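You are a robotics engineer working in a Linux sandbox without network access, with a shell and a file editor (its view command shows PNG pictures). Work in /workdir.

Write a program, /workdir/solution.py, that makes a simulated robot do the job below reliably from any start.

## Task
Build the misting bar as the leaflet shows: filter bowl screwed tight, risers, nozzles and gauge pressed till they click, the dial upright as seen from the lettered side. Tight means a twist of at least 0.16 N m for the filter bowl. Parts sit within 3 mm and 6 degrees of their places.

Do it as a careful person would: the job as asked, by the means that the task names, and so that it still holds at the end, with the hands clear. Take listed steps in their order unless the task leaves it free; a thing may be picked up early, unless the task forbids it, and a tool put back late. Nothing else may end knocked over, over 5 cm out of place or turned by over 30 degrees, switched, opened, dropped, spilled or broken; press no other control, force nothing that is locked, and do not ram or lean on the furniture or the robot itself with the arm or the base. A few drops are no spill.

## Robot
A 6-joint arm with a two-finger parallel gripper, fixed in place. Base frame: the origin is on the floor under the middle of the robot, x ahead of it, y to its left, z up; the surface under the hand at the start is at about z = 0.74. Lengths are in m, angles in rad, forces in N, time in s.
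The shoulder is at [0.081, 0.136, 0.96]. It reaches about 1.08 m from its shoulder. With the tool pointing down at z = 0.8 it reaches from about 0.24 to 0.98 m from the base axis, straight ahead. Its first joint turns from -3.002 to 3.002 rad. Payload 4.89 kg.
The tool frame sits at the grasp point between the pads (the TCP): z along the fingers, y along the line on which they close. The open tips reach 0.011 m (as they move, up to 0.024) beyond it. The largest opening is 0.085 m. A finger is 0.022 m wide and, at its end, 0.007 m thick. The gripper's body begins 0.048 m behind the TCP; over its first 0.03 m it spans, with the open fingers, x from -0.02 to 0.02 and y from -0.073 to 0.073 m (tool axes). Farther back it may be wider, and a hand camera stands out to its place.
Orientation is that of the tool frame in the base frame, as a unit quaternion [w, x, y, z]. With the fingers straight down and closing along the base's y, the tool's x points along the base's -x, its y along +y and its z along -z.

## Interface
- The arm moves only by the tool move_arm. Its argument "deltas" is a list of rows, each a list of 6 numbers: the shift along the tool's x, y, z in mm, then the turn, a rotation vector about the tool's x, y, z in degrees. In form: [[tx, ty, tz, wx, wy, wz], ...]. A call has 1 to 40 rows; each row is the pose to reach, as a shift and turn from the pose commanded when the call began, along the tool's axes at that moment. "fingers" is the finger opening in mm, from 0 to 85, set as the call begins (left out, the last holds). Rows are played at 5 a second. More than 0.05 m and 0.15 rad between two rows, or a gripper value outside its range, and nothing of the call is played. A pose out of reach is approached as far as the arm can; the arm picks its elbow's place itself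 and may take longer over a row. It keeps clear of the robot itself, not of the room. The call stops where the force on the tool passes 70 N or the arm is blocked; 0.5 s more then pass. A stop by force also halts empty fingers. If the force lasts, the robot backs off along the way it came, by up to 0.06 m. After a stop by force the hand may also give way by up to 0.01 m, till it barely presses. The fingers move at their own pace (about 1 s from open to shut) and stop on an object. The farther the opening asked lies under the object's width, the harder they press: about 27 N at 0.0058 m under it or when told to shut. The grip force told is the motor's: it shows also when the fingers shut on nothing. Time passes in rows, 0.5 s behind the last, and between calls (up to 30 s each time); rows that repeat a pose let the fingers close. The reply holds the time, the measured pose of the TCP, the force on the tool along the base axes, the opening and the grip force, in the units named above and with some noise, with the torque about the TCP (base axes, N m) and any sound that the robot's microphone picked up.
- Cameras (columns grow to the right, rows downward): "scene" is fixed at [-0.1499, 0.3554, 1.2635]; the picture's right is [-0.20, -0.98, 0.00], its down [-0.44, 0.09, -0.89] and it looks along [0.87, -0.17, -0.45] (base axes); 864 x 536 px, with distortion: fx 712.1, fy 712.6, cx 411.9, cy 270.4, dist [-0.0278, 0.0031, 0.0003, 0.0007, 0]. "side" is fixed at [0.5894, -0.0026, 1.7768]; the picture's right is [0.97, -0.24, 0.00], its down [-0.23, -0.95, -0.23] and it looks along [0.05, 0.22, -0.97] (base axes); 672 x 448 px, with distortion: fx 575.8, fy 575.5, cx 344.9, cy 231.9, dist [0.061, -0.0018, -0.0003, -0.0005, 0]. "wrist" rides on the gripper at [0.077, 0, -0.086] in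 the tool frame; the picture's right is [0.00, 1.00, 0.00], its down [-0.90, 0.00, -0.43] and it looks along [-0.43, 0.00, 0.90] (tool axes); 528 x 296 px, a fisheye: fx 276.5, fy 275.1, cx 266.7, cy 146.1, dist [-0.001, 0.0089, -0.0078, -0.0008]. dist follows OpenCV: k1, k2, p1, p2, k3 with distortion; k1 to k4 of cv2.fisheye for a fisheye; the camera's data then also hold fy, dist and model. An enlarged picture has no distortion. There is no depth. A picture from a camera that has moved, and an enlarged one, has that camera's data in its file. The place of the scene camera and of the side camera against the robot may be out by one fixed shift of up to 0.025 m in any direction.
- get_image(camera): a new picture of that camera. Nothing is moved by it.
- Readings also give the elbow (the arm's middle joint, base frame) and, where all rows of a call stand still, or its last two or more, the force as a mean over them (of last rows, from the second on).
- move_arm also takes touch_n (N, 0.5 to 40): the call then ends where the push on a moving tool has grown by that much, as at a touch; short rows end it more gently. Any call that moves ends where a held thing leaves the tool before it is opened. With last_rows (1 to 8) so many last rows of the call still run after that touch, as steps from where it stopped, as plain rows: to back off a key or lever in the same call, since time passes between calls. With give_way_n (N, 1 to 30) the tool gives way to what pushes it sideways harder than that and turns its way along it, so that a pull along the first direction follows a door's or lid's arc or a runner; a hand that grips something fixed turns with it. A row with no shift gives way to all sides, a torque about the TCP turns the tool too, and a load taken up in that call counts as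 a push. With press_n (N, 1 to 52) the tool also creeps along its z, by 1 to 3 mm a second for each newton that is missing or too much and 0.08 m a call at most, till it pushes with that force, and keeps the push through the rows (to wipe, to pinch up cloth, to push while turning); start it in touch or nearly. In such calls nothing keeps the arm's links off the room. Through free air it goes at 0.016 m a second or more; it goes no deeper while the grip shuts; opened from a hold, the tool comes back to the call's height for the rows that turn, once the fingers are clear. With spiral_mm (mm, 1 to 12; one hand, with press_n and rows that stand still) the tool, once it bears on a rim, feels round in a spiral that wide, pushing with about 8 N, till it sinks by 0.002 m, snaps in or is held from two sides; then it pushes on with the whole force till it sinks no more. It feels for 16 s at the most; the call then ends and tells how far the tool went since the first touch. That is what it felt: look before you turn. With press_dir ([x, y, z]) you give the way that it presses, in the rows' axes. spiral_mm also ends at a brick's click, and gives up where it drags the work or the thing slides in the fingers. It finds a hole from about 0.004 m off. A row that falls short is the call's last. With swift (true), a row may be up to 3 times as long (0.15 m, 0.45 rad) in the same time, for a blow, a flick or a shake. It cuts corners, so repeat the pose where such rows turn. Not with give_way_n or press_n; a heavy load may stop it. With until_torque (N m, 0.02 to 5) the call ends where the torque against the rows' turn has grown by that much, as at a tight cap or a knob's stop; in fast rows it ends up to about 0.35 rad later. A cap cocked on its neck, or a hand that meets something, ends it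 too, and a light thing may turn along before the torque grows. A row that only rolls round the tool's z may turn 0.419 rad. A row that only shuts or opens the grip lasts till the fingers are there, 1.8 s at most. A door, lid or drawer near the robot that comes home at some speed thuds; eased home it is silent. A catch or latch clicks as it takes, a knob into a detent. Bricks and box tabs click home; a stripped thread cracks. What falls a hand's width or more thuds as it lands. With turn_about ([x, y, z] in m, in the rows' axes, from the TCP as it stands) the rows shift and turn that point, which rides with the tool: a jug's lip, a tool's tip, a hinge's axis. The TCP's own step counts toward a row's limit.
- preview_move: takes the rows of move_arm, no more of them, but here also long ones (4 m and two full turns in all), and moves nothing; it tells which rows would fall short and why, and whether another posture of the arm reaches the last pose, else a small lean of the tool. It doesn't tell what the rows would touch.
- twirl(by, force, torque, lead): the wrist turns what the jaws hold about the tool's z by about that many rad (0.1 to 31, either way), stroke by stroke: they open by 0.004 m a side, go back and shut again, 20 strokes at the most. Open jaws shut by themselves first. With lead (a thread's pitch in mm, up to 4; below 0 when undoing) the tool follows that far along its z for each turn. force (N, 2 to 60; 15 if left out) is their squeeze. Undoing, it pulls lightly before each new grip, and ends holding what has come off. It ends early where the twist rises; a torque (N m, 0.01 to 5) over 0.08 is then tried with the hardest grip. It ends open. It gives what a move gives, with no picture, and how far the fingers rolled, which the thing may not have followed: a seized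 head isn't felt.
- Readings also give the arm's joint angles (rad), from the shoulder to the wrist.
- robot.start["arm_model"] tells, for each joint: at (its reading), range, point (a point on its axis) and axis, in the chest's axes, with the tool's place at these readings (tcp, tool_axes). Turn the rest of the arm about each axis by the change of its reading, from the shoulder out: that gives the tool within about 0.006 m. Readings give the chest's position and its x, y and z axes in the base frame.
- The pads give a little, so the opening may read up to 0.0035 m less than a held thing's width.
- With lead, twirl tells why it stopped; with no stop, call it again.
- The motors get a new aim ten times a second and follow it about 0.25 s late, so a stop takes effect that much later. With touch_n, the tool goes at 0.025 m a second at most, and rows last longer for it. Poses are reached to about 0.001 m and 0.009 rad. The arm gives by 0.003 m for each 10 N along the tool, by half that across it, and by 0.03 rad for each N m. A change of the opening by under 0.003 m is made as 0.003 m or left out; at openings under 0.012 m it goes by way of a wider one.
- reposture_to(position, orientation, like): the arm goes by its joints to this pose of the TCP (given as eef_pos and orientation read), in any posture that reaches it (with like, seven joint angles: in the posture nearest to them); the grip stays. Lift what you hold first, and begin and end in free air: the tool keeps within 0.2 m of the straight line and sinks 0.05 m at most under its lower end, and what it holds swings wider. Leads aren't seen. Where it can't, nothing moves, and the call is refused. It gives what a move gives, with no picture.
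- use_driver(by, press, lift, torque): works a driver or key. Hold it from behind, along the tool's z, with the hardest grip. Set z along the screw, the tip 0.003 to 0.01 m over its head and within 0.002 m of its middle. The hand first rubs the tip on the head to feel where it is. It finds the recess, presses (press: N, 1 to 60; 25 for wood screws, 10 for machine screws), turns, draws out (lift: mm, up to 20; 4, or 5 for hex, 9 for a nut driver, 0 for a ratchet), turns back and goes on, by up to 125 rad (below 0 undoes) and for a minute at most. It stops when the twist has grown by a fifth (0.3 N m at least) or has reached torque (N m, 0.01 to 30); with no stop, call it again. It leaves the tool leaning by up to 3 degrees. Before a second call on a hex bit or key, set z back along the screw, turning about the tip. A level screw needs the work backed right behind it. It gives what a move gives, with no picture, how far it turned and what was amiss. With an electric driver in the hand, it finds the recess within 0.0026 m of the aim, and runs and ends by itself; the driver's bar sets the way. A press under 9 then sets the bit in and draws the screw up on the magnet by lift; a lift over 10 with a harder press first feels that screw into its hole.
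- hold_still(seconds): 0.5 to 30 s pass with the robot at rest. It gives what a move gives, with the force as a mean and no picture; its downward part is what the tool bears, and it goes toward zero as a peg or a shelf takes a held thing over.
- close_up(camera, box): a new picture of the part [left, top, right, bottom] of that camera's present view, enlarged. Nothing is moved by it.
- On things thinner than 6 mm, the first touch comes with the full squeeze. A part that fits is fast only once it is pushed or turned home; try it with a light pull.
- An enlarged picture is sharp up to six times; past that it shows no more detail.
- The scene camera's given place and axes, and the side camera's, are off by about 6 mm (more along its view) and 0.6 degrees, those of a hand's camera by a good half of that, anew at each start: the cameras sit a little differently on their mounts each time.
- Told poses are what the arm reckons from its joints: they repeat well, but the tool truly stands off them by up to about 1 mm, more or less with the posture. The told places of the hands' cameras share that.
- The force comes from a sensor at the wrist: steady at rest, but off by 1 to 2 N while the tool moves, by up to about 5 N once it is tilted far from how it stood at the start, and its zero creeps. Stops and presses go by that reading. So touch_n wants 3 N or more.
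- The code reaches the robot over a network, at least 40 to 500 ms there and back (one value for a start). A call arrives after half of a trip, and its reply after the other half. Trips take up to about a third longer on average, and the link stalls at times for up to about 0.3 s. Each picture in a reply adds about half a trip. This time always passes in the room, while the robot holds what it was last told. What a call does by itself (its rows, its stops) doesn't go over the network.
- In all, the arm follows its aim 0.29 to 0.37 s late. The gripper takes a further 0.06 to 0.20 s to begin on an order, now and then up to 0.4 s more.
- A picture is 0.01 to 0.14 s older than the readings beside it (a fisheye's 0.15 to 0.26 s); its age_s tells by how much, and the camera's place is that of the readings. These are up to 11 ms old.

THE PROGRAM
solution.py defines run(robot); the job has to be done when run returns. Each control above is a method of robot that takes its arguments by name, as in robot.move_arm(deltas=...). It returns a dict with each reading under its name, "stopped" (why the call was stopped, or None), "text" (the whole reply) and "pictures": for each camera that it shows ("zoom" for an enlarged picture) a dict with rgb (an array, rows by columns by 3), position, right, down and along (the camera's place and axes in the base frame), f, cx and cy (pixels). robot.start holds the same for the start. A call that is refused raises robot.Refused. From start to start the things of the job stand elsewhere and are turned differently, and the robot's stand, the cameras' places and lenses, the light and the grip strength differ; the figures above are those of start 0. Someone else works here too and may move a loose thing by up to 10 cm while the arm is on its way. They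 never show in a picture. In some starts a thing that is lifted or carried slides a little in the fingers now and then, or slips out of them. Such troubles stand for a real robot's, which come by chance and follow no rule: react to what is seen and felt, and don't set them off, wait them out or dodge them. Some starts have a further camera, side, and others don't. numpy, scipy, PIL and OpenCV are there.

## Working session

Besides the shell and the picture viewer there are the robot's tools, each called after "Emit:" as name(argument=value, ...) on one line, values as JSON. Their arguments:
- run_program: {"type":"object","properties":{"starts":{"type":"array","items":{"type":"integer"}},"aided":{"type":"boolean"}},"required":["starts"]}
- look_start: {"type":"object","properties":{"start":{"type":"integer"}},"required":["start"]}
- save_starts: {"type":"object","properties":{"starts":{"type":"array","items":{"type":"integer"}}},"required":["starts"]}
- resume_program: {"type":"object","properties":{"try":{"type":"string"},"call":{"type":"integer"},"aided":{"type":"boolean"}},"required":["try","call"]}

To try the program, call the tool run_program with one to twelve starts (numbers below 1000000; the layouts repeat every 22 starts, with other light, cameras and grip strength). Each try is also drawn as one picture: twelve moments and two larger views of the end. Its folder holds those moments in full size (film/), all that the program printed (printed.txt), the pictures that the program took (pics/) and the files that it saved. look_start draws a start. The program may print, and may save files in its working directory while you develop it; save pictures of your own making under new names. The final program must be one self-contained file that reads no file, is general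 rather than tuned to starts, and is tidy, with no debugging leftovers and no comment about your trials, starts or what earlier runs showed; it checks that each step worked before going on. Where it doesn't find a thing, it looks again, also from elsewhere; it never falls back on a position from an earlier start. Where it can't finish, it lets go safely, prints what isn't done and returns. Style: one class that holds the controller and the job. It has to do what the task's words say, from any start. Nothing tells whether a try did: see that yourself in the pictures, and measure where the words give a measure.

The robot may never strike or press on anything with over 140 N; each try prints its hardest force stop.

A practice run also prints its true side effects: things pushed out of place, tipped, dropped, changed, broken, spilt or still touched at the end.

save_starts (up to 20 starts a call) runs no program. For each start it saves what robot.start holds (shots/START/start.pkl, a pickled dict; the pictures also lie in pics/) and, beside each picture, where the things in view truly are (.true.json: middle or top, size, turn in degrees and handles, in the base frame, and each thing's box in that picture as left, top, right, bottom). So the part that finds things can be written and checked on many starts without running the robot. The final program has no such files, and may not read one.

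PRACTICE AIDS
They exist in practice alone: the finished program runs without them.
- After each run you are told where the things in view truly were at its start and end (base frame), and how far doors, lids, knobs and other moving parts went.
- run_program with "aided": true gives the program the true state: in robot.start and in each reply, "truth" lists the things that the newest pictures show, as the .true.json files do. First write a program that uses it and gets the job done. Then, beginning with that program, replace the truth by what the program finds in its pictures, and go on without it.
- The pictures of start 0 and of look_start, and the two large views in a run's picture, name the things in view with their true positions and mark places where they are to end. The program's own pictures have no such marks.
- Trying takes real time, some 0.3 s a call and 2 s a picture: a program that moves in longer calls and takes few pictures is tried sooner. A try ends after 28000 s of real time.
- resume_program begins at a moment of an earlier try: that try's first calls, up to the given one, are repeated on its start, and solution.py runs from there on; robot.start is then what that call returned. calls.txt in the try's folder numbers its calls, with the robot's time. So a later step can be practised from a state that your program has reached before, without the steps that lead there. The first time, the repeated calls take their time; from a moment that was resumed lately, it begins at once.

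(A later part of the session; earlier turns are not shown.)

```bash
cd /workdir && cat devlog.py lg.sh dev.py; cat t_plan.py t_det.py; ls runs | tail -20
```

```text
from core import *
import core, pickle, time, json, os, functools, traceback
from dev import truth_part, overlay
LOG=None
np.set_printoptions(suppress=True,linewidth=200)
def log(*a):
    print(*a,file=LOG,flush=True)
class Proxy:
    def __init__(s,robot,n=0): s.r=robot; s.start=robot.start; s.n=n; s.Refused=robot.Refused; s.truth=[]; s.A=None; s.last=None; s.clock=0; s.pn=0
    def __getattr__(s,name):
        f=getattr(s.r,name)
        def call(**kw):
            try: rep=f(**kw)
            except s.Refused as e:
                log('REFUSED',name,e); raise
            s.n+=1; s.clock=rep.get('clock',s.clock)
            if rep.get('truth'): s.truth=rep['truth']
            if name=='close_up': s.last=rep['pictures']['zoom']; s.pn+=1
            if name=='move_arm':
                o={k:(np.round(v,2).tolist() if k=='press_dir' else round(float(v),2)) for k,v in kw.items() if k not in('deltas','press_dir')}
                A=s.A; P=(np.array(rep['eef_pos'])-A.origin)@A.axes*1e3
                extra={k:v for k,v in rep.items() if k not in('stopped','text','clock','eef_pos','orientation','force','torque','gripper_width','gripper_force','joint angles','elbow','chest position','chest axes','truth','pictures','mean force') and not k.startswith(('joints allow','stopped in'))}
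                log(f"      #{s.n} t{s.clock:.0f} n{len(kw['deltas'])}",o or '',np.round(P,1),'F',np.round(rep['force'],1),'Tz',round(rep['torque'][2],2),'w',round(rep['gripper_width']*1e3,1),(rep['stopped'] or '').replace('stopped in row','STOP').replace('the force on the tool changed by as much as was asked','touch').split('; the comm')[0],extra or '')
            return rep
        return call
class Dev(Assembler):
    def B(s,p): return np.round((p-s.origin)@s.axes*1e3,1)
    def desc(s,p): return f"{p.name} foot{s.B(p.foot)} ax{np.round(p.axis@s.axes,2)} sc{p.score:.2f}"
    def vs(s,p):
        T=[q for q in map(truth_part,s.robot.truth) if q and q.name==p.name]
        if not T: return ''
        q=min(T,key=lambda q:np.linalg.norm(middle(q)-middle(p)))
        return f"err{np.round((middle(p)-middle(q))@s.axes*1e3,1)} {np.degrees(np.arccos(np.clip(p.axis@q.axis,-1,1))):.0f}d"
    def photo(s,*a):
        P=super().photo(*a); P.rgb=s.robot.last['rgb']; P.n=s.robot.n; P.hand=(s.p,s.R,s.width); s.pics=s.pics[-3:]+[P]; return P
    def draw(s,tag,part,pics):
        for P in pics:
            try: cv2.imwrite(f'ov/{P.n:04d}_{tag}.jpg',overlay(s,P,[part]),[1,85])
            except Exception as e: log('draw',e)
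    def dump(s,tag,**kw):
        st={k:v for k,v in s.__dict__.items() if k not in('robot','pics','reply','distances','clutter')}
        pics=[Record(**{**P.__dict__,'blurred':{},'tones':None,'classes':None,'near':None}) for P in kw.pop('pics')]
        pickle.dump(dict(state=st,pics=pics,truth=s.robot.truth,**kw),open(f'ov/{s.robot.n:04d}_{tag}.pkl','wb'))
    def study(s,part,*a,**k):
        before=piece(part.name,part.foot,part.axis); n=s.robot.n
        try: return super().study(part,*a,**k)
        finally:
            pics=[P for P in s.pics if P.n>n]; log('   study',s.desc(part),s.vs(part)); s.draw('study',part,pics)
            if s.keep: s.dump('study',pics=pics,part=part,before=before)
    def check_grip(s,*a,**k):
        part=s.held; before=piece(part.name,part.foot,part.axis); g=s.grip; f0=g.foot
        P=super().check_grip(*a,**k)
        log('   grip',s.desc(part),'moved',np.round((s.grip.foot-f0)*1e3,1),'phi',round(np.degrees(np.arctan2(g.axis[0],-g.axis[2])),1),s.vs(part),f'| still {P.still.score:.2f} best {P.best.score:.2f}',s.vs(P.best)); s.draw('grip',P.part,[P])
        if s.keep: s.dump('grip',pics=[P],part=part,before=before)
        return P
    def plan(s,part,goal,*a,**k):
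        t=time.process_time(); r=super().plan(part,goal,*a,**k)
        if r is None: log(f'   plan None {time.process_time()-t:.1f}s'); return r
        ax=part.axis@r.R
        log(f"   plan merit {r.merit:.2f} phi {np.degrees(np.arctan2(ax[0],-ax[2])):.0f} tilt {np.degrees(np.arccos(-r.R[2,2])):.0f} open {r.opening*1e3:.0f}",'' if r.goal is goal else 'VIA '+s.desc(r.goal),f'{time.process_time()-t:.1f}s'); return r
    def dial_error(s,*a):
        e=super().dial_error(*a); log('   dial',round(np.degrees(e),1)); return e
    def checkpoint(s):
        st={k:v for k,v in s.__dict__.items() if k not in('robot','pics')}
        pickle.dump(st,open(f'ck_{s.robot.n}.pkl','wb')); log(f'CHECKPOINT {s.robot.n}')
    def install(s,goal):
        if s.only is not None and s.count>=s.only: raise KeyboardInterrupt
        s.count+=1; s.checkpoint(); log('INSTALL',s.desc(goal)); t=s.robot.clock
        r=super().install(goal); log(f'DONE {goal.name} {s.robot.clock-t:.0f}s'); return r
    def survey(s):
        super().survey(); log('SURVEY',np.round(s.origin,4),np.round(s.mount*1e3,1),len(s.parts),'racks',len(s.racks))
        for p in s.parts: log('   ',s.desc(p))
def traced(name):
    f=getattr(Dev,name)
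    @functools.wraps(f)
    def g(s,*a,**k):
        log('  >',name)
        try: return f(s,*a,**k)
        except RuntimeError as e:
            log('  !',name,e); raise
    setattr(Dev,name,g)
for n in 'locate pick clasp release bring insert secure grip_to_turn roll_free push set_dial tighten lay_down set_aside back_off take_stock nudge inspect'.split():
    if hasattr(Dev,n): traced(n)
def run(robot,ck=None,only=None,keep=False):
    global LOG
    LOG=open('log.txt','w'); os.makedirs('ov',exist_ok=True); t=time.time()
    R=Proxy(robot,int(ck.split('_')[-1][:-4]) if ck else 0)
    if ck:
        A=Dev.__new__(Dev); A.__dict__.update(pickle.load(open(ck,'rb'))); A.robot=R
        for p in A.parts+A.fittings: p.shape=SHAPES[p.name]
        A.note(robot.start)
    else: A=Dev(R)
    R.A=A; A.pics=[]; A.only=only; A.count=0; A.keep=keep
    try: A.work() if hasattr(A,'work') else A.build()
    except KeyboardInterrupt: A.checkpoint()
    except Exception: log(traceback.format_exc()); print(traceback.format_exc()[-600:])
    print(f'calls {R.n} pics {R.pn} clock {R.clock:.0f} real {time.time()-t:.0f} cpu {time.process_time():.0f}')
#!/bin/bash
# lg.sh rundir : brief log (no moves)
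grep -v -E '^      #|^  > |^    [a-z]|^CHECK' /workdir/runs/$1/log.txt | sed 's/  */ /g' | cut -c1-${2:-200}
from core import *
import data, json, time, copy
from mont import mont
def mk(start=None):
    import pickle
    start=start or pickle.load(open('/workdir/shots/3/start.pkl','rb'))
    return Assembler(Record(start=start))
def part(name,foot,axis=UP,fixed=False): return Record(name=name,shape=SHAPES[name],foot=np.array(foot,float),axis=np.array(axis,float),fixed=fixed)
def pic(A,c,wood=None):
    P=A.develop(c,wood); P.rgb=c['rgb']
    if 'w' in c: A.width=c['w']; A.mask_hand(P)
    return P
def loadpng(path):
    c=json.load(open(path[:-4]+'.json')); c['rgb']=cv2.imread(path)[...,::-1].copy(); return c
def overlay(A,P,parts,scale=1,crop=None):
    im=cv2.resize((255*(P.rgb[...,::-1]/255.)**0.8).astype(np.uint8),None,fx=scale,fy=scale,interpolation=cv2.INTER_CUBIC)
    im[cv2.resize(np.isfinite(P.near).astype(np.uint8),im.shape[1::-1])>0,0]=140
    for p in parts:
        k=A.sketch([p],P)
        for u in (k.pixels if k else []): cv2.circle(im,tuple(np.rint(((u+0.5)*scale-0.5)*16).astype(int).tolist()),18,(255,0,255),-1,cv2.LINE_AA,4)
    if crop:
        p=parts[0]; u=(A.project(P,p.foot+p.axis*p.shape.length/2)[0]*scale)
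        im=cv2.getRectSubPix(im,(crop,crop),(float(u[0]),float(u[1])))
    return im
def truth_part(t):
    n=t['name'].replace('mist ','').replace('nozzle strainer','strainer').replace('filter ','').replace('pressure ','')
    if n not in SHAPES: return None
    y,ti=np.radians([t['yaw'],t['tilt']]); a=np.sin(ti)*heading(y)+np.cos(ti)*UP
    return part(n,np.array(t['centre'])-a*SHAPES[n].length/2,a)
def manifold(A):
    W=lambda *v: A.origin+A.axes@np.array(v)
    return [part('port',W(x,0,BAR_TOP),fixed=True) for x in PORTS]+[part('spigot',W(SPIGOT,0,BAR_TOP),fixed=True)]

def residuals(A,p,pics,reach=0.0012):
    """signed outward offsets (mm) of edges, per contour: list of (h,r,kind,mean dh, mean dr)"""
    out={}
    for P in pics:
        k=A.sketch([p],P)
        if not k: continue
        found,w=A.edges(P,k,0,reach); o=k.points-p.foot; h=o@p.axis; rad=o-h[:,None]*p.axis; r=np.linalg.norm(rad,axis=1)
        e=dot(found-k.pixels,k.normal)*k.scale
        jh=dot(A.project(P,k.points+1e-4*p.axis)[0]-k.pixels,k.normal)*k.scale/1e-4; jr=dot(A.project(P,k.points+1e-4*unit(rad))[0]-k.pixels,k.normal)*k.scale/1e-4
        for i in range(len(h)):
            if w[i]<0.5: continue
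            d=np.hypot(p.shape.h-h[i],p.shape.r-r[i]); key=('rim',int(d.argmin())) if d.min()<1e-5 else ('side',int(np.searchsorted(p.shape.h,h[i])))
            out.setdefault(key,[]).append((jh[i],jr[i],e[i]*1e3))
    return out
def report(shape,outs):
    keys=sorted({k for o in outs for k in o})
    for k in keys:
        v=np.array([x for o in outs for x in o.get(k,[])]); w=np.ones(len(v))
        for _ in range(8):
            x=np.linalg.solve(v[:,:2].T*w@v[:,:2]+0.3*np.eye(2),v[:,:2].T@(w*v[:,2])); w=1/(1+((v[:,2]-v[:,:2]@x)/0.25)**2)
        print('  ',k,round(shape.h[k[1]]*1e3,1),round(shape.r[k[1]]*1e3,1),'n',len(v),'dh,dr',np.round(x,2),'w',round(w.mean(),2))
def showclasses(P):
    im=np.full(P.classes.shape+(3,),(90,0,90),np.uint8)
    for bit,c in ((DIM,(0,70,110)),(WOOD,(120,170,200)),(GREY,(130,130,130)),(LIGHT,(255,255,255)),(DARK,(0,0,0)),(ORANGE,(0,128,255)),(RED,(0,0,255)),(GREEN,(0,200,0)),(BLUE,(255,0,0)),(YELLOW,(0,255,255))):
        im[P.classes&bit>0]=c
    return im
def scene(i):
    import pickle
    f=data.surveys()[i]; d=data.load(f); A=mk(d['start']); A.mount,o,ax=pickle.load(open('/workdir/reg.pkl','rb'))[f]; A.place_manifold(o,ax)
    P=[pic(A,c) for c in d['pics'] if c['tag']=='survey']
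    return A,P,d
from dev import *
import pickle,sys
for i in map(int,sys.argv[1:]):
    A=pickle.load(open(f'/tmp/A{i}.pkl','rb')); d=data.load(data.surveys()[i]); t=time.time()
    A.parts=[piece(p.name,p.foot,p.axis) for p in map(truth_part,d['truth']) if p]; A.origin[2]=0.74; A.place_manifold(A.origin,A.axes)
    for p in A.parts:
        if abs(p.axis[2])<0.2: p.foot[2]=0.74+p.shape.radius
    A.aim=A.p,A.R
    ports=dict(zip(COLOURS,PORTS)); order=['red','yellow','blue','green']; top=lambda c:0.038+SHAPES[c+' riser'].length
    steps=[('cartridge',SPIGOT,.046),('bowl',SPIGOT,.036),('gauge',PORTS[4],.038)]+[(c+' riser',ports[c],.038) for c in order]+[('strainer',ports[c],top(c)-.015) for c in order]+[(c+' nozzle',ports[c],top(c)-.011) for c in order]
    out=[]
    for name,x,z in steps:
        p=A.loose(name)[0]; goal=piece(name,A.bench(x,0,z))
        try:
            pl=A.plan(p,goal)
            if pl is None: raise RuntimeError
            ax=p.axis@pl.R
            out.append(f"{name[0]}{name.split()[-1][:3]}:{pl.merit:.1f}/{np.degrees(np.arctan2(ax[0],-ax[2])):.0f}"+('' if pl.goal is goal else '*'))
        except RuntimeError as e: out.append(name+' FAIL')
        p.foot,p.axis,p.seated=goal.foot,UP,True
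    print(i,*out,round(time.time()-t))
from dev import *
import sys,pickle
ims=[]
for i in map(int,sys.argv[1:]):
    A,P,d=scene(i); t=time.time(); A.find_racks(P); A.find_clutter(P); A.find_parts(KIT,P); t1=time.time(); A.map_obstacles(P)
    print(i,'racks',len(A.racks),round(A.table_end,3),round(A.table_front,3),round(t1-t),round(time.time()-t1),len(A.parts))
    T=[p for p in map(truth_part,d['truth']) if p]; out=[]
    for p in A.parts:
        tr=min([q for q in T if q.name==p.name],key=lambda q:np.linalg.norm(middle(q)-middle(p)),default=None)
        e=np.linalg.norm(middle(tr)-middle(p))*1e3 if tr else 999; an=np.degrees(np.arccos(np.clip(tr.axis@p.axis,-1,1))) if tr else 0
        if e>3.5 or an>8 or p.score<0.6: out.append(f'{p.name} {p.score:.2f} {e:.1f}mm {an:.0f}d;')
    print('   ',*out)
    H=((A.distances<0)*np.arange(1,len(A.distances)+1)[:,None,None]).max(0)
    im=cv2.resize(cv2.applyColorMap((H*5).astype(np.uint8),cv2.COLORMAP_JET),None,fx=2,fy=2,interpolation=cv2.INTER_NEAREST)
    for p in A.parts:
        u=[tuple(np.rint((((x-A.origin)@A.axes)[:2]-MAP_CORNER)/CELL).astype(int).tolist()) for x in (p.foot,p.foot+p.axis*p.shape.length)]
        cv2.line(im,u[0],u[1],(255,255,255),int(p.shape.radius*2/CELL))
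    cv2.imwrite(f'pics/h{i}.png',im[::-1])
    A.robot=None; pickle.dump(A,open(f'/tmp/A{i}.pkl','wb'))
015_start3
016_start3
017_start3
018_start101
018_start102
019_start103
019_start104
019_start105
019_start106
019_start107
019_start108
019_start109
019_start110
019_start111
019_start112
020_start0
021_start1
021_start16
021_start22
021_start7
```

```bash
cd /workdir && ./lg.sh 021_start7 170 | head -120
```

```text
SURVEY [0.3324 0.7802 0.7394] [-2.2 -0.5 -0. 1.5 6.1 -9.8] 15 racks 2
INSTALL cartridge foot[134.5 0. 46. ] ax[0. 0. 1.] sc0.00
 plan merit 0.86 phi -15 tilt 15 open 38 0.1s
 study cartridge foot[ 271.7 -137.4 -0.5] ax[0. 0. 1.] sc0.87 err[ 0.3 0. -1.2] 0d
 plan merit 0.94 phi -15 tilt 15 open 38 0.1s
 grip cartridge foot[134.2 -0.2 81. ] ax[0. 0. 1.] sc0.87 moved [0. 0. 0.] phi -14.9 err[ 0.6 0.1 -1.7] 0d | still 0.87 best 0.88 err[-0.3 -0.6 -1.1] 1d
DONE cartridge 56s
INSTALL bowl foot[134.5 0. 36. ] ax[0. 0. 1.] sc0.00
 plan merit 0.49 phi 45 tilt 45 open 59 0.0s
 study bowl foot[ 57.6 -180.5 23.1] ax[-0.46 -0.89 -0.06] sc0.63 err[-0.9 -1.6 -1.5] 1d
 plan merit 0.49 phi 45 tilt 48 open 59 0.0s
 grip bowl foot[133.9 -0. 111.4] ax[0. 0. 1.] sc0.63 moved [0. 0. 0.] phi 44.8 err[0.3 0.4 1.8] 1d | still 0.55 best 0.59 err[1.7 2.8 1.2] 5d
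 study bowl foot[134.2 0.7 37.2] ax[ 0.01 -0. 1. ] sc0.66 err[0.8 0.9 0.6] 0d
DONE bowl 119s
INSTALL gauge foot[70.5 -0. 38. ] ax[0. 0. 1.] sc0.00
 plan merit 0.94 phi -0 tilt 1 open 54 0.2s
 study gauge foot[-198.1 -214.1 -0.5] ax[ 0. -0. 1.] sc0.85 err[ 0.5 0.8 -1.1] 0d
 plan merit 0.93 phi 0 tilt 0 open 54 0.2s
 grip gauge foot[70.8 -0.1 72.1] ax[0. 0. 1.] sc0.85 moved [0. 0. 0.] phi -0.0 err[ 0.2 0.2 -1.5] 1d | still 0.73 best 0.70 err[ 0.2 1. -1.5] 0d
 dial -36.9
 grip gauge foot[70. -0. 41.8] ax[0. 0. 1.] sc0.85 moved [0. 0. 0.] phi -0.0 err[ 0.4 0.3 -1.8] 1d | still 0.57 best 0.64 err[-1.8 2.2 0.8] 6d
 dial -39.8
 grip gauge foot[70.5 -0.3 39. ] ax[-0. -0. 1.] sc0.85 moved [0. 0. 0.] phi -0.1 err[ 0.8 -0.1 -0.6] 0d | still 0.56 best 0.62 err[ 4.7 -2.2 3.6] 43d
 dial 10.2
 grip gauge foot[70.4 -0.2 39. ] ax[-0. -0. 1.] sc0.85 moved [0. 0. 0.] phi -0.1 err[ 0.8 -0. -0.6] 0d | still 0.65 best 0.65 err[ 0.4 1.1 -0.8] 0d
 dial -9.0
 grip gauge foot[70.4 -0.3 39. ] ax[0. 0. 1.] sc0.85 moved [0. 0. 0.] phi -0.1 err[ 0.8 0. -0.6] 0d | still 0.62 best 0.63 err[ 3.1 -0.4 1.7] 32d
 dial 5.3
 grip gauge foot[70.5 -0.3 39. ] ax[-0. 0. 1.] sc0.85 moved [0. 0. 0.] phi -0.1 err[ 0.8 -0. -0.6] 0d | still 0.67 best 0.67 err[ 0.7 1.4 -0.7] 0d
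 dial -5.2
 grip gauge foot[70.4 -0.3 39. ] ax[0. 0. 1.] sc0.85 moved [0. 0. 0.] phi -0.1 err[ 0.8 -0. -0.6] 0d | still 0.62 best 0.62 err[ 0.4 1.2 -0.6] 0d
 dial -0.1
 study gauge foot[70.2 0.8 37.7] ax[ 0. -0.01 1. ] sc0.66 err[ 0.6 0.9 -1. ] 0d
DONE gauge 49s
INSTALL red riser foot[-97.5 -0. 38. ] ax[0. 0. 1.] sc0.00
 plan merit 0.59 phi 135 tilt 45 open 28 VIA red riser foot[ 250.4 -168.8 35.9] ax[-0.59 -0.69 -0.41] sc0.00 0.3s
 study red riser foot[-277.3 -130. 9.1] ax[-0. 0.01 1. ] sc0.95 err[ 1.1 0.1 -1. ] 0d
 plan merit 0.89 phi -15 tilt 15 open 28 0.2s
 grip red riser foot[-97.2 0.2 71.7] ax[ 0. -0. 1.] sc0.95 moved [0. 0. 0.] phi -15.0 err[ 0.2 -0.9 -1.4] 1d | still 0.88 best 0.89 err[ 1. 0. -1.] 0d
DONE red riser 29s
INSTALL yellow riser foot[12.5 -0. 38. ] ax[0. 0. 1.] sc0.00
 plan merit 0.93 phi -0 tilt 0 open 28 0.2s
 study yellow riser foot[-121.5 -129.4 11.1] ax[0. 0.01 1. ] sc0.95 err[1.1 1. 0.4] 1d
 plan merit 0.97 phi 0 tilt 1 open 28 0.3s
 grip yellow riser foot[12.8 0.1 72. ] ax[0. 0. 1.] sc0.95 moved [0. 0. 0.] phi -0.2 err[0.2 1.3 0.3] 0d | still 0.88 best 0.88 err[ 1.2 0.5 -1.2] 1d
DONE yellow riser 26s
INSTALL blue riser foot[-152.5 -0. 38. ] ax[0. 0. 1.] sc0.00
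 plan merit 0.95 phi 0 tilt 0 open 28 0.3s
 study blue riser foot[-173.9 -130.5 8.5] ax[0. 0. 1.] sc0.80 err[ 0.6 -0.4 -1.6] 0d
 plan merit 0.97 phi -0 tilt 0 open 28 0.2s
 grip blue riser foot[-152.9 -0.1 71.8] ax[0. 0. 1.] sc0.80 moved [0. 0. 0.] phi -0.1 err[ 0.5 -1. -2.3] 1d | still 0.85 best 0.85 err[ 1.3 0.4 -1.5] 0d
DONE blue riser 26s
INSTALL green riser foot[-42.5 -0. 38. ] ax[0. 0. 1.] sc0.00
 plan merit 0.97 phi -0 tilt 0 open 28 0.3s
 study green riser foot[-225.5 -129.8 9.5] ax[0. 0. 1.] sc0.88 err[ 1.1 0.4 -1.1] 0d
 plan merit 0.97 phi -0 tilt 0 open 28 0.2s
 grip green riser foot[-42.3 0.1 72.2] ax[0. 0. 1.] sc0.88 moved [0. 0. 0.] phi -0.3 err[ 0.1 0.3 -1.4] 0d | still 0.88 best 0.88 err[ 1.2 0. -1.9] 1d
DONE green riser 27s
INSTALL strainer foot[-97.5 -0. 92. ] ax[0. 0. 1.] sc0.00
 plan merit 0.51 phi -0 tilt 1 open 26 0.5s
 study strainer foot[ 48. -77.9 1.4] ax[ 0. -0. 1.] sc0.66 err[1.5 1.3 0.8] 0d
 plan merit 0.52 phi 0 tilt 0 open 26 0.5s
 grip strainer foot[-98.2 0.2 127.6] ax[0. 0. 1.] sc0.66 moved [0. 0. 0.] phi 0.0 err[1.2 1.3 1. ] 4d | still 0.58 best 0.65 err[ 2.1 -12.3 -7.9] 33d
DONE strainer 25s
INSTALL strainer foot[ 12.5 -0. 107. ] ax[0. 0. 1.] sc0.00
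 plan merit 0.51 phi 0 tilt 1 open 26 0.5s
 study strainer foot[167.1 -84.8 1. ] ax[ 0.01 -0. 1. ] sc0.70 err[1.6 0.5 0.4] 0d
 plan merit 0.52 phi -0 tilt 0 open 26 0.5s
 grip strainer foot[ 12.3 0.1 142. ] ax[ 0. -0.01 1. ] sc0.70 moved [0. 0. 0.] phi 0.1 err[0.7 1.2 0.4] 1d | still 0.57 best 0.57 err[ 1.6 0.4 -0.7] 1d
DONE strainer 25s
INSTALL strainer foot[-152.5 -0. 122. ] ax[0. 0. 1.] sc0.00
 plan merit 0.49 phi -0 tilt 1 open 26 0.6s
 study strainer foot[-238.3 -30.9 -0.2] ax[-0. 0.01 1. ] sc0.66 err[ 1. 0.1 -0.8] 1d
 plan merit 0.51 phi 0 tilt 1 open 26 0.7s
 grip strainer foot[-152.2 -0.3 157. ] ax[-0. -0. 1.] sc0.66 moved [0. 0. 0.] phi 0.1 err[ 0.1 0.7 -0.6] 3d | still 0.59 best 0.60 err[ 2.1 -3. 6.8] 32d
DONE strainer 25s
INSTALL strainer foot[-42.5 -0. 137. ] ax[0. 0. 1.] sc0.00
 plan merit 0.50 phi -0 tilt 1 open 26 0.6s
 study strainer foot[-277.7 -67.2 0.6] ax[-0.01 0.01 1. ] sc0.64 err[0.7 0.8 0. ] 1d
 plan merit 0.51 phi 0 tilt 1 open 26 0.7s
 grip strainer foot[-42.2 0.3 171.9] ax[0. 0. 1.] sc0.64 moved [0. 0. 0.] phi 0.1 err[ 0.2 0.4 -0.7] 2d | still 0.58 best 0.58 err[0.7 0.2 9.3] 53d
DONE strainer 27s
INSTALL red nozzle foot[-97.5 -0. 96. ] ax[0. 0. 1.] sc0.00
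 plan merit 0.59 phi 105 tilt 17 open 36 VIA red nozzle foot[ 237.8 -183.5 11.4] ax[-0.65 -0.76 0. ] sc0.00 0.2s
 study red nozzle foot[-77.3 98.5 9.3] ax[ 0.89 0.45 -0.03] sc0.91 err[ 0.4 -0.6 -2.7] 2d
 plan merit 0.63 phi 105 tilt 13 open 36 VIA red nozzle foot[ 237.8 -183.5 11.4] ax[-0.65 -0.76 0. ] sc0.00 0.2s
 grip red nozzle foot[ 238.1 -183.6 36.2] ax[-0.65 -0.76 -0. ] sc0.91 moved [0. 0. 0.] phi 105.1 err[-0.1 -0.7 -2.4] 95d | still 0.88 best 0.88 err[ 0.1 0.1 -1.8] 95d
 plan merit 0.04 phi 60 tilt 30 open 36 0.1s
 study red nozzle foot[ 236. -179.5 10.4] ax[-0.66 -0.75 -0. ] sc0.83 err[-0.5 -0.4 -1.3] 90d
 plan merit 0.10 phi 60 tilt 30 open 36 0.0s
 grip red nozzle foot[-98.1 -0.1 135. ] ax[-0.01 0. 1. ] sc0.83 moved [0. 0. 0.] phi 60.2 err[ 0.2 1. -0.5] 0d | still 0.75 best 0.75 err[ 1.1 0.9 -0.9] 1d
DONE red nozzle 75s
INSTALL yellow nozzle foot[ 12.5 -0. 111. ] ax[0. 0. 1.] sc0.00
 plan merit 0.17 phi 75 tilt 13 open 36 0.0s
 study yellow nozzle foot[ -34.3 -209.7 9.2] ax[-0.65 -0.76 -0.01] sc0.94 err[ 0.5 0.9 -2.5] 1d
 plan merit 0.04 phi 75 tilt 16 open 36 0.1s
 grip yellow nozzle foot[ 13.1 -0. 150.5] ax[-0. 0. 1.] sc0.94 moved [0. 0. 0.] phi 74.8 err[-0.6 1.2 -1. ] 3d | still 0.85 best 0.85 err[0.6 0.6 0.1] 6d
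DONE yellow nozzle 43s
INSTALL blue nozzle foot[-152.5 -0. 126. ] ax[0. 0. 1.] sc0.00
 plan merit 0.65 phi 90 tilt 2 open 36 VIA blue nozzle foot[-263.8 12.1 11.4] ax[-0.01 -1. 0. ] sc0.00 0.2s
 study blue nozzle foot[-279.8 42.9 10.4] ax[-0.65 -0.76 0. ] sc0.93 err[-0.2 0.2 -1.2] 0d
 plan merit 0.81 phi 90 tilt 0 open 36 VIA blue nozzle foot[-263.8 12.1 11.4] ax[-0.01 -1. 0. ] sc0.00 0.2s
 grip blue nozzle foot[-263.8 12.5 36.6] ax[-0.01 -1. 0. ] sc0.93 moved [0. 0. 0.] phi 90.2 err[ 0.4 0.3 -1. ] 108d | still 0.85 best 0.85 err[ 0.5 -0.2 -1.2] 108d
 plan merit 0.13 phi 75 tilt 15 open 36 0.1s
 study blue nozzle foot[-258.8 12.7 8.9] ax[-0.01 -1. 0.04] sc0.87 err[ 0.4 0.5 -2. ] 96d
 plan merit 0.10 phi 75 tilt 13 open 36 0.1s
 ! bring it slipped out of the fingers
 ! insert it slipped out of the fingers
 plan merit 0.13 phi -75 tilt 14 open 36 0.1s
 study blue nozzle foot[-250.6 -212.4 10.3] ax[0.78 0.63 0.04] sc0.90 err[-0.3 -0. -0.7] 86d
 plan merit 0.23 phi -60 tilt 28 open 36 0.1s
 grip blue nozzle foot[-151.9 -0.2 165.6] ax[0. 0. 1.] sc0.90 moved [0. 0. 0.] phi -60.1 err[ 0.5 0.8 -0.9] 1d | still 0.81 best 0.81 err[ 0. 0.1 -2.2] 0d
DONE blue nozzle 107s
INSTALL green nozzle foot[-42.5 -0. 141. ] ax[0. 0. 1.] sc0.00
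 plan merit -0.26 phi -105 tilt 23 open 30 VIA green nozzle foot[-263.8 12.1 11.4] ax[-0.01 -1. 0. ] sc0.00 0.2s
 study green nozzle foot[-345.6 139.4 10.6] ax[-0.09 1. 0.02] sc0.90 err[ 0.3 -0.8 -0.8] 1d
 plan merit 0.10 phi -105 tilt 22 open 36 VIA green nozzle foot[-263.8 12.1 11.4] ax[-0.01 -1. 0. ] sc0.00 0.2s
 grip green nozzle foot[-263.6 11.9 35.9] ax[-0.01 -1. 0. ] sc0.90 moved [0. 0. 0.] phi -105.0 err[-0.4 0.7 -0.6] 89d | still 0.85 best 0.86 err[ 0.7 -1. -2.4] 87d
 plan merit 0.07 phi 60 tilt 30 open 36 0.1s
 study green nozzle foot[-263.1 10.4 9.3] ax[-0.03 -1. 0.06] sc0.89 err[-0.1 -0.8 -1.5] 90d
```

```bash
cd /workdir && ./lg.sh 021_start16 170 | sed -n '17,220p'
```

```text
 study bowl foot[135.1 0. 36.6] ax[0. 0.01 1. ] sc0.62 err[0.3 0.8 0.8] 0d
DONE bowl 158s
INSTALL gauge foot[70.5 0. 38. ] ax[0. 0. 1.] sc0.00
 plan merit 0.87 phi -15 tilt 15 open 54 0.2s
 study gauge foot[-344.6 -17.4 0.3] ax[ 0.01 -0.01 1. ] sc0.91 err[0.6 0.6 0.5] 1d
 plan merit 0.91 phi -15 tilt 14 open 54 0.1s
 grip gauge foot[69.8 0.6 71.9] ax[ 0. -0. 1.] sc0.91 moved [0. 0. 0.] phi -15.1 err[-0.9 0.1 -0.9] 0d | still 0.71 best 0.71 err[ 0.1 0. -0.2] 0d
 dial -47.7
 grip gauge foot[70.8 0.3 41.7] ax[-0. -0.01 1. ] sc0.91 moved [0. 0. 0.] phi -15.1 err[-0.1 -0.3 -0.1] 0d | still 0.76 best 0.79 err[ 0.7 -0.3 0.2] 0d
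 dial -47.6
 grip gauge foot[70.5 0.1 39. ] ax[0. 0. 1.] sc0.91 moved [0. 0. 0.] phi 0.1 err[-0.4 -0.4 0.2] 0d | still 0.70 best 0.70 err[ 0.3 -0.2 -0.1] 0d
 dial 1.3
 study gauge foot[70.2 0.6 38.4] ax[ 0.01 -0.01 1. ] sc0.61 err[-0.4 -0.1 0.6] 1d
DONE gauge 48s
INSTALL red riser foot[-97.5 0. 38. ] ax[0. 0. 1.] sc0.00
 plan merit 0.92 phi 0 tilt 1 open 28 0.2s
 study red riser foot[-277.2 -129.4 9.6] ax[0. 0. 1.] sc0.93 err[ 0.1 -0.1 0.3] 0d
 plan merit 0.97 phi -0 tilt 0 open 28 0.2s
 grip red riser foot[-97.5 0.4 71.9] ax[-0. 0. 1.] sc0.93 moved [0. 0. 0.] phi 0.0 err[-0.4 -0.1 -0.4] 1d | still 0.89 best 0.89 err[ 0.1 -0.1 -1.1] 1d
DONE red riser 32s
INSTALL yellow riser foot[12.5 0. 38. ] ax[0. 0. 1.] sc0.00
 plan merit 0.97 phi 0 tilt 1 open 28 0.2s
 study yellow riser foot[-121.4 -129.7 9.2] ax[0. 0. 1.] sc0.94 err[-0. -0.2 -0.7] 0d
 plan merit 0.97 phi -0 tilt 0 open 28 0.2s
 grip yellow riser foot[12.5 -0.1 71.9] ax[0. 0. 1.] sc0.94 moved [0. 0. 0.] phi -0.1 err[-0.2 -0.6 -1. ] 0d | still 0.87 best 0.86 err[ 0.4 -0.6 -1.2] 1d
DONE yellow riser 29s
INSTALL blue riser foot[-152.5 -0. 38. ] ax[0. 0. 1.] sc0.00
 plan merit 0.95 phi -0 tilt 1 open 28 0.3s
 study blue riser foot[-173.4 -129.9 9.4] ax[0. 0. 1.] sc0.70 err[ 0. -0.3 0.1] 0d
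 plan merit 0.98 phi 0 tilt 0 open 28 0.3s
 grip blue riser foot[-152.8 0.5 71.9] ax[0. 0. 1.] sc0.70 moved [0. 0. 0.] phi -0.1 err[-0.5 -0.1 -0.4] 0d | still 0.74 best 0.75 err[ 17.4 -18.5 16.1] 53d
DONE blue riser 29s
INSTALL green riser foot[-42.5 -0. 38. ] ax[0. 0. 1.] sc0.00
 plan merit 0.97 phi -0 tilt 1 open 28 0.2s
 study green riser foot[-225.2 -130. 8.4] ax[0. 0. 1.] sc0.81 err[ 0.2 -0.6 -1.4] 0d
 plan merit 0.97 phi 0 tilt 0 open 28 0.2s
 grip green riser foot[-42.9 -0.1 71.1] ax[0. 0. 1.] sc0.81 moved [0. 0. 0.] phi -0.2 err[-0.6 -0.5 -1.7] 0d | still 0.88 best 0.87 err[ 0.5 -0.7 -2. ] 1d
DONE green riser 30s
INSTALL strainer foot[-97.5 0. 92. ] ax[0. 0. 1.] sc0.00
 plan merit 0.50 phi 0 tilt 3 open 26 0.7s
 study strainer foot[ 133. -202.2 0.8] ax[0. 0.02 1. ] sc0.76 err[0.4 0.6 1. ] 1d
 plan merit 0.51 phi 0 tilt 1 open 26 0.8s
 grip strainer foot[-97.5 0.7 127. ] ax[0. 0. 1.] sc0.76 moved [0. 0. 0.] phi -0.3 err[-0.3 0.1 1.2] 2d | still 0.61 best 0.60 err[ 0.6 -0.3 0. ] 2d
DONE strainer 29s
INSTALL strainer foot[ 12.5 0. 107. ] ax[0. 0. 1.] sc0.00
 plan merit 0.46 phi 15 tilt 13 open 26 0.4s
 study strainer foot[238.5 20.2 0.5] ax[-0. 0.01 1. ] sc0.78 err[ 0.6 -0.1 0.6] 1d
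 plan merit 0.46 phi 15 tilt 14 open 26 0.7s
 grip strainer foot[ 11.8 0.1 141.8] ax[-0. 0. 1.] sc0.78 moved [0. 0. 0.] phi 15.2 err[-0. -0.4 -0. ] 3d | still 0.69 best 0.76 err[0.5 0.7 0.5] 4d
DONE strainer 34s
INSTALL strainer foot[-152.5 -0. 122. ] ax[0. 0. 1.] sc0.00
 plan merit 0.49 phi -0 tilt 2 open 26 0.8s
 study strainer foot[-127.7 -79.4 -0.9] ax[-0. 0. 1.] sc0.63 err[ 0.5 -0. -0.8] 0d
 plan merit 0.51 phi -0 tilt 0 open 26 0.6s
 grip strainer foot[-165.1 6.9 167.1] ax[ 0.72 -0.43 0.55] sc0.63 moved [13.5 0. -9.9] phi -56.7 err[-3.3 1. 3.8] 57d | still 0.20 best 0.52 err[-1.4 4.2 3.8] 57d
 grip strainer foot[-173.1 -12.1 167.1] ax[0.69 0.38 0.61] sc0.63 moved [ 4.4 0. -25.2] phi -109.0 err[-16.6 -9.1 5.6] 64d | still 0.33 best 0.64 err[-17. -8.4 5.6] 64d
 ! bring it sits badly in the fingers
 ! insert it sits badly in the fingers
 ! bring it sits badly in the fingers
 ! insert it sits badly in the fingers
 grip strainer foot[-173.5 -12. 287.4] ax[0.69 0.38 0.61] sc0.63 moved [0. 0. 0.] phi -109.0 err[-16. -9. 4.9] 64d | still 0.60 best 0.66 err[-16.3 -9.2 1.1] 74d
 ! bring it sits badly in the fingers
 ! lay_down it sits badly in the fingers
 ! set_aside it sits badly in the fingers
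 ! bring it sits badly in the fingers
 ! insert it sits badly in the fingers
 grip strainer foot[-173.5 -12. 287.4] ax[0.69 0.38 0.61] sc0.63 moved [0. 0. 0.] phi -109.0 err[-16. -9. 5.9] 64d | still 0.61 best 0.66 err[-17.7 -10. 1.9] 74d
 ! bring it sits badly in the fingers
 ! lay_down it sits badly in the fingers
 ! set_aside it sits badly in the fingers
 ! bring it sits badly in the fingers
 ! insert it sits badly in the fingers
 grip strainer foot[-183.1 -17.3 287.9] ax[0.85 0.47 0.22] sc0.63 moved [ 5.6 -0. -9.4] phi -134.0 err[-23.7 -13.3 1.7] 76d | still 0.61 best 0.69 err[-23.5 -13.6 1.7] 76
 grip strainer foot[ 227.8 -183.1 30.9] ax[ 0.02 -1. -0. ] sc0.63 moved [0. 0. 0.] phi -134.0 err[-0.6 26.5 7.1] 83d | still 0.69 best 0.70 err[-0.4 37.7 9.6] 80d
 plan merit -0.29 phi -30 tilt 61 open 26 0.6s
 study strainer foot[ 229.9 -210.4 -6.7] ax[-0.09 -0.06 0.99] sc0.64 err[0. 7.5 0.4] 83d
 plan merit 0.41 phi -0 tilt 6 open 26 0.3s
 study strainer foot[ 229. -209.2 -12.5] ax[-0.01 -0.06 1. ] sc0.72 err[ 0.2 8.7 -5.3] 78d
 plan merit 0.51 phi 0 tilt 4 open 26 0.1s
 grip strainer foot[-143.2 -10.8 167.6] ax[-0.64 0.6 0.48] sc0.72 moved [-14.4 0. -11.4] phi 61.8 err[-1.7 0.7 -1.5] 90d | still 0.31 best 0.54 err[-1.5 1. -1.5] 90d
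 ! bring it sits badly in the fingers
 ! insert it sits badly in the fingers
 ! bring it sits badly in the fingers
 ! insert it sits badly in the fingers
 grip strainer foot[-140.8 -12.9 232.1] ax[-0.72 0.67 0.18] sc0.72 moved [-2.8 0. -3.9] phi 80.1 err[-0.3 -0.5 -0.6] 93d | still 0.51 best 0.66 err[ 0. -0.2 -0.6] 93d
 grip strainer foot[-275.6 19.9 30.2] ax[-0.06 -1. 0. ] sc0.72 moved [0. 0. 0.] phi 80.1 err[-0.2 0.2 -0.6] 90d | still 0.62 best 0.62 err[-0.2 -0.9 -0.7] 89d
 plan merit 0.75 phi 90 tilt 0 open 26 VIA strainer foot[ 49.4 -189.3 5.8] ax[ 0.88 -0.47 0. ] sc0.00 1.7s
 study strainer foot[-278.6 18.6 5.4] ax[-0.09 -1. 0.01] sc0.64 err[-0.4 -1.1 -0.3] 90d
 plan merit 0.75 phi 90 tilt 0 open 26 VIA strainer foot[ 49.4 -189.3 5.8] ax[ 0.88 -0.47 0. ] sc0.00 2.6s
 grip strainer foot[ 50.2 -188.8 32. ] ax[ 0.88 -0.47 0. ] sc0.64 moved [0. 0. 0.] phi 89.8 err[ 1. -1. -0.7] 90d | still 0.61 best 0.61 err[-0.2 -1.7 -1. ] 90d
 plan merit -0.94 phi -30 tilt 60 open 26 1.6s
 study strainer foot[ 49.2 -188. 5.8] ax[ 0.88 -0.47 0.01] sc0.64 err[0. 0.8 0.1] 90d
 plan merit -0.77 phi -30 tilt 60 open 26 2.3s
 grip strainer foot[-152. 0.5 156.8] ax[-0. 0. 1.] sc0.64 moved [0. 0. 0.] phi -30.0 err[-0.8 0.8 1. ] 1d | still 0.64 best 0.64 err[-1. -1.1 -0.4] 2d
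DONE strainer 150s
INSTALL strainer foot[-42.5 -0. 137. ] ax[0. 0. 1.] sc0.00
 plan merit 0.10 phi 150 tilt 27 open 26 VIA strainer foot[ 49.4 -189.3 15.7] ax[ 0.8 -0.43 -0.41] sc0.00 5.0s
 study strainer foot[ 9.8 -188.1 24.3] ax[-0.02 0.01 -1. ] sc0.67 err[ 0.8 -1.5 0.5] 1d
 plan merit 0.11 phi 150 tilt 31 open 26 VIA strainer foot[ 49.4 -189.3 15.7] ax[ 0.8 -0.43 -0.41] sc0.00 3.3s
 grip strainer foot[ 49.1 -189.2 41.1] ax[ 0.81 -0.43 -0.41] sc0.67 moved [0. 0. 0.] phi 150.1 err[0.1 0.2 1.3] 85d | still 0.78 best 0.80 err[ 0.7 -1.5 -0.2] 86d
 plan merit 0.91 phi 105 tilt 9 open 26 VIA strainer foot[ 49.4 -189.3 5.8] ax[ 0.88 -0.47 0. ] sc0.00 2.2s
 study strainer foot[ 42. -186.4 5.2] ax[ 0.88 -0.47 0.01] sc0.69 err[-0.1 -1.5 -0.5] 90d
 plan merit -0.87 phi -30 tilt 59 open 26 2.2s
 study strainer foot[ 42.4 -184.7 5.9] ax[ 0.88 -0.47 0.01] sc0.64 err[0.3 0.2 0.2] 90d
 plan merit -0.76 phi -30 tilt 59 open 26 3.0s
 grip strainer foot[-42.5 -0.3 172.5] ax[ 0. -0. 1.] sc0.64 moved [0. 0. 0.] phi -30.1 err[-0.4 0.1 0.7] 2d | still 0.63 best 0.66 err[-0.2 -0.5 -1. ] 2d
DONE strainer 78s
INSTALL red nozzle foot[-97.5 0. 96. ] ax[0. 0. 1.] sc0.00
 plan merit 0.75 phi 90 tilt 4 open 36 VIA red nozzle foot[-275. 24.1 10.6] ax[-0.07 -1. 0. ] sc0.00 0.2s
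 study red nozzle foot[-338.2 60.3 10.6] ax[-0.95 0.31 -0.01] sc0.92 err[ 0.5 0.1 -0.3] 0d
 plan merit 0.79 phi 105 tilt 15 open 36 VIA red nozzle foot[-275. 24.1 10.6] ax[-0.07 -1. 0. ] sc0.00 0.2s
 grip red nozzle foot[-275.2 24.2 35.6] ax[-0.07 -1. -0. ] sc0.92 moved [0. 0. 0.] phi 105.0 err[-0.1 0.4 -0.3] 145d | still 0.90 best 0.90 err[-0.8 -0.6 -0.1] 145d
 plan merit 0.11 phi 60 tilt 30 open 36 0.1s
 study red nozzle foot[-279.8 24.6 8.7] ax[-0.07 -1. 0.04] sc0.84 err[-0.6 -0.2 -1.6] 95d
 plan merit 0.10 phi 60 tilt 28 open 36 0.1s
 grip red nozzle foot[-98.2 -1. 136.2] ax[-0. -0. 1.] sc0.84 moved [0. 0. 0.] phi 59.7 err[-1. 1.3 0.5] 0d | still 0.68 best 0.68 err[ 0.8 -0.3 -0.1] 1d
DONE red nozzle 66s
INSTALL yellow nozzle foot[ 12.5 0. 111. ] ax[0. 0. 1.] sc0.00
 plan merit 0.03 phi -90 tilt 16 open 30 VIA yellow nozzle foot[-275. 24.1 10.6] ax[-0.07 -1. 0. ] sc0.00 0.2s
 study yellow nozzle foot[-141.3 -159.9 10.2] ax[ 0.55 -0.84 0.01] sc0.95 err[ 0.2 -0.2 -0.5] 0d
 plan merit -0.16 phi -75 tilt 15 open 30 0.1s
 grip yellow nozzle foot[ 12.6 -0.3 150.2] ax[0. 0. 1.] sc0.95 moved [0. 0. 0.] phi -74.8 err[-0.2 1.2 0.5] 1d | still 0.81 best 0.86 err[-0.4 0.1 -0.8] 0d
DONE yellow nozzle 37s
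INSTALL blue nozzle foot[-152.5 -0. 126. ] ax[0. 0. 1.] sc0.00
 plan None 2.4s
 study blue nozzle foot[ 69.1 -100.5 10.5] ax[-0.82 0.57 0.01] sc0.85 err[-0.1 -0.4 -0.2] 0d
 plan None 2.9s
 plan merit 0.63 phi -90 tilt 0 open 30 VIA blue nozzle foot[ 239.3 -185. 10.6] ax[-0.75 -0.66 0. ] sc0.00 0.3s
 study blue nozzle foot[ 80.5 -86.8 9.8] ax[-0.82 0.58 0.02] sc0.94 err[ 0.4 -1.6 -0.7] 90d
 plan merit 0.51 phi -90 tilt 1 open 30 VIA blue nozzle foot[ 239.3 -185. 10.6] ax[-0.75 -0.66 0. ] sc0.00 0.3s
 grip blue nozzle foot[ 239.4 -184.9 36.1] ax[-0.75 -0.66 0. ] sc0.94 moved [0. 0. 0.] phi -89.9 err[0.4 1.7 0.3] 88d | still 0.87 best 0.87 err[ 0.8 -0.3 -0.4] 89d
 plan merit 0.13 phi 60 tilt 30 open 36 0.1s
 study blue nozzle foot[ 241.3 -188.1 8.9] ax[-0.75 -0.66 0.04] sc0.86 err[ 0.3 -0.5 -1.3] 95d
 plan merit 0.10 phi 60 tilt 28 open 36 0.1s
 grip blue nozzle foot[-152.9 4.3 173.7] ax[ 0.07 -0.33 0.94] sc0.86 moved [ 8.8 0. -0.4] phi 40.3 err[-0.7 0.7 7.1] 19d | still 0.57 best 0.70 err[0.2 0.9 7.1] 19d
 grip blue nozzle foot[-153. 0. 166.2] ax[-0. -0. 1.] sc0.86 moved [0. 0. 0.] phi 40.3 err[-0.8 3.3 5.5] 16d | still 0.73 best 0.64 err[0.5 2.2 4.1] 17d
 ! insert it does not go in
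 grip blue nozzle foot[-152.7 -0.1 165.2] ax[-0. 0. 1.] sc0.86 moved [0. 0. 0.] phi 40.3 err[-1.6 3.3 5.5] 16d | still 0.70 best 0.65 err[0. 2.2 4.9] 17d
 ! insert it does not go in
 grip blue nozzle foot[-151.8 -1.1 210.9] ax[-0. 0. 1.] sc0.86 moved [0. 0. 0.] phi 40.3 err[-0.7 3.3 6.2] 16d | still 0.70 best 0.67 err[0.9 2. 4.8] 17d
 grip blue nozzle foot[ 242.7 -180. 39.7] ax[-0.72 -0.64 -0.27] sc0.86 moved [-8.1 -0. -0.7] phi 55.8 err[ 0.1 0. -1.2] 56d | still 0.64 best 0.87 err[ 0.2 -0.1 -1.2] 56d
 grip blue nozzle foot[ 239.3 -185.1 35.5] ax[-0.75 -0.66 0. ] sc0.86 moved [0. 0. 0.] phi 55.8 err[-0.7 0.4 -0.3] 90d | still 0.80 best 0.82 err[-0.4 0.9 -0.5] 90d
 plan merit 0.15 phi 60 tilt 30 open 36 0.1s
 study blue nozzle foot[ 240.4 -184.9 8.8] ax[-0.75 -0.66 0.05] sc0.85 err[ 0.4 -0.3 -1.3] 95d
 plan merit 0.11 phi 45 tilt 42 open 36 0.1s
 ! bring it slipped out of the fingers
 ! insert it slipped out of the fingers
 plan None 1.8s
 study blue nozzle foot[345. -47.1 10.7] ax[-0.4 -0.92 -0.03] sc0.91 err[ 0.1 -0.3 -0.6] 90d
 plan None 1.3s
 ! roll_free there is no way to grasp it
 ! pick there is no way to grasp it
 plan None 2.1s
 study blue nozzle foot[345.1 -47.4 10.6] ax[-0.4 -0.92 -0.03] sc0.91 err[ 0.3 -0.5 -0.6] 90d
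 plan None 1.2s
 ! roll_free there is no way to grasp it
 ! pick there is no way to grasp it
 plan None 1.3s
 study blue nozzle foot[345. -47.4 11.1] ax[-0.4 -0.92 -0.02] sc0.91 err[ 0.1 -0.6 0. ] 90d
 plan None 1.6s
 ! roll_free there is no way to grasp it
 ! pick there is no way to grasp it
 plan None 1.5s
 study blue nozzle foot[344.8 -47.4 11.5] ax[-0.4 -0.91 -0.01] sc0.88 err[-0.1 -0.5 0.5] 90d
 plan None 1.9s
 ! roll_free there is no way to grasp it
 ! pick there is no way to grasp it
 plan None 1.3s
 study blue nozzle foot[345. -47.2 10.9] ax[-0.4 -0.92 -0.02] sc0.91 err[ 0.2 -0.4 -0.2] 90d
 plan None 2.2s
 ! roll_free there is no way to grasp it
 ! pick there is no way to grasp it
 plan None 1.3s
 study blue nozzle foot[345.1 -47.3 10.6] ax[-0.4 -0.92 -0.02] sc0.91 err[ 0.2 -0.5 -0.5] 90d
 plan None 1.9s
 ! roll_free there is no way to grasp it
 ! pick there is no way to grasp it
Traceback (most recent call last):
 File "/workdir/devlog.py", line 94, in run
 File "/workdir/core.py", line 1435, in build
 File "/workdir/devlog.py", line 69, in install
 File "/workdir/core.py", line 1395, in install
RuntimeError: the blue nozzle could not be fitted
```

```bash
cd /workdir && ls runs/021_start16 | tr '\n' ' '; echo; for r in 021_start7 021_start16; do grep -n -B6 -m2 "! bring it slipped" runs/$r/log.txt | sed 's/  */ /g' | cut -c1-230; done; grep -n -B8 -m1 "moved \[13.5" runs/021_start16/log.txt | sed 's/  */ /g' | cut -c1-200;  grep -n -B7 -m1 "moved \[ 8.8" runs/021_start16/log.txt | sed 's/  */ /g' | cut -c1-200
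```

```text
calls.txt ck_104.pkl ck_132.pkl ck_150.pkl ck_168.pkl ck_186.pkl ck_204.pkl ck_220.pkl ck_236.pkl ck_309.pkl ck_33.pkl ck_342.pkl ck_375.pkl ck_394.pkl ck_49.pkl film film.png log.txt ov pics printed.txt solution.py 
496- #336 t627 n12 {'touch_n': 6.0} [-259.2 -3.1 27.6] F [-0.7 -0.2 0.6] Tz -0.04 w 35.8 
497- #337 t629 n1 {'fingers': 0.0} [-259.1 -3.1 27.7] F [-0.1 -0.1 1. ] Tz -0.02 w 21.1 
498- #338 t630 n6 [-259.2 -3.2 88. ] F [ 0.4 -0.3 0.6] Tz 0.0 w 21.1 
499- > insert
500- > bring
501- #339 t632 n31 [-249.5 10.2 273.6] F [-0.4 -0.1 1.4] Tz -0.04 w 0.0 STOP 6: the held thing left the tool {'heard': 'thud'}
502: ! bring it slipped out of the fingers
715- #460 t992 n12 {'touch_n': 6.0} [ 219.6 -203.2 26.9] F [-0.2 -1.3 -0.6] Tz 0.09 w 35.3 
716- #461 t993 n1 {'fingers': 0.0} [ 219.6 -203.3 26.9] F [-0.5 -1.6 -0.8] Tz 0.09 w 21.3 
717- #462 t995 n6 [ 219.6 -203.1 86.7] F [ 0. -1.7 -0.9] Tz 0.12 w 21.3 
718- > insert
719- > bring
720- #463 t997 n25 [ 175.9 -163.6 274.6] F [-0.2 -1. -1.3] Tz 0.07 w 0.0 STOP 7: the held thing left the tool {'heard': 'thud'}
721: ! bring it slipped out of the fingers
349- > clasp
350- #241 t496 n3 {'fingers': 26.0} [-127.8 -79.2 100.4] F [ 0.5 -0.6 0.2] Tz -0.01 w 26.3 
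351- #242 t499 n12 {'touch_n': 6.0} [-127.8 -79. 40.7] F [ 0.1 -0.3 -0.5] Tz -0.01 w 26.3 
352- #243 t500 n1 {'fingers': 0.0} [-127.9 -79. 40.8] F [0.2 0. 0.3] Tz -0.01 w 12.0 
353- #244 t502 n5 [-127.9 -79.4 100.7] F [ 0.2 -0.5 -0.9] Tz -0.02 w 12.0 
354- > insert
355- > bring
356- #245 t504 n5 [-153.7 -0.1 198.9] F [ 0.5 -0.5 -0.9] Tz -0.01 w 12.0 
357: grip strainer foot[-165.1 6.9 167.1] ax[ 0.72 -0.43 0.55] sc0.63 moved [13.5 0. -9.9] phi -56.7 err[-3.3 1. 3.8] 57d | still 0.20 best 0.52 err[-1.4 4.2 3.8] 57d
666- #427 t902 n3 {'fingers': 35.6} [ 228.6 -199.8 87.9] F [-0.3 -1.1 -0.6] Tz 0.03 w 35.6 
667- #428 t905 n13 {'touch_n': 6.0} [ 228.4 -199.6 27.8] F [-0.4 -1.1 -0.3] Tz 0.04 w 35.6 
668- #429 t906 n1 {'fingers': 0.0} [ 228.4 -199.5 27.8] F [-0.3 -1.4 0. ] Tz 0.05 w 21.3 
669- #430 t908 n5 [ 228.1 -199.6 87.2] F [ 0.2 -1.7 -0.7] Tz 0.07 w 21.3 
670- > insert
671- > bring
672- #431 t915 n27 [-148.6 -17.5 183.9] F [ 0. 0.6 -0.6] Tz 0.05 w 21.3 
673: grip blue nozzle foot[-152.9 4.3 173.7] ax[ 0.07 -0.33 0.94] sc0.86 moved [ 8.8 0. -0.4] phi 40.3 err[-0.7 0.7 7.1] 19d | still 0.57 best 0.70 err[0.2 0.9 7.1] 19d
```

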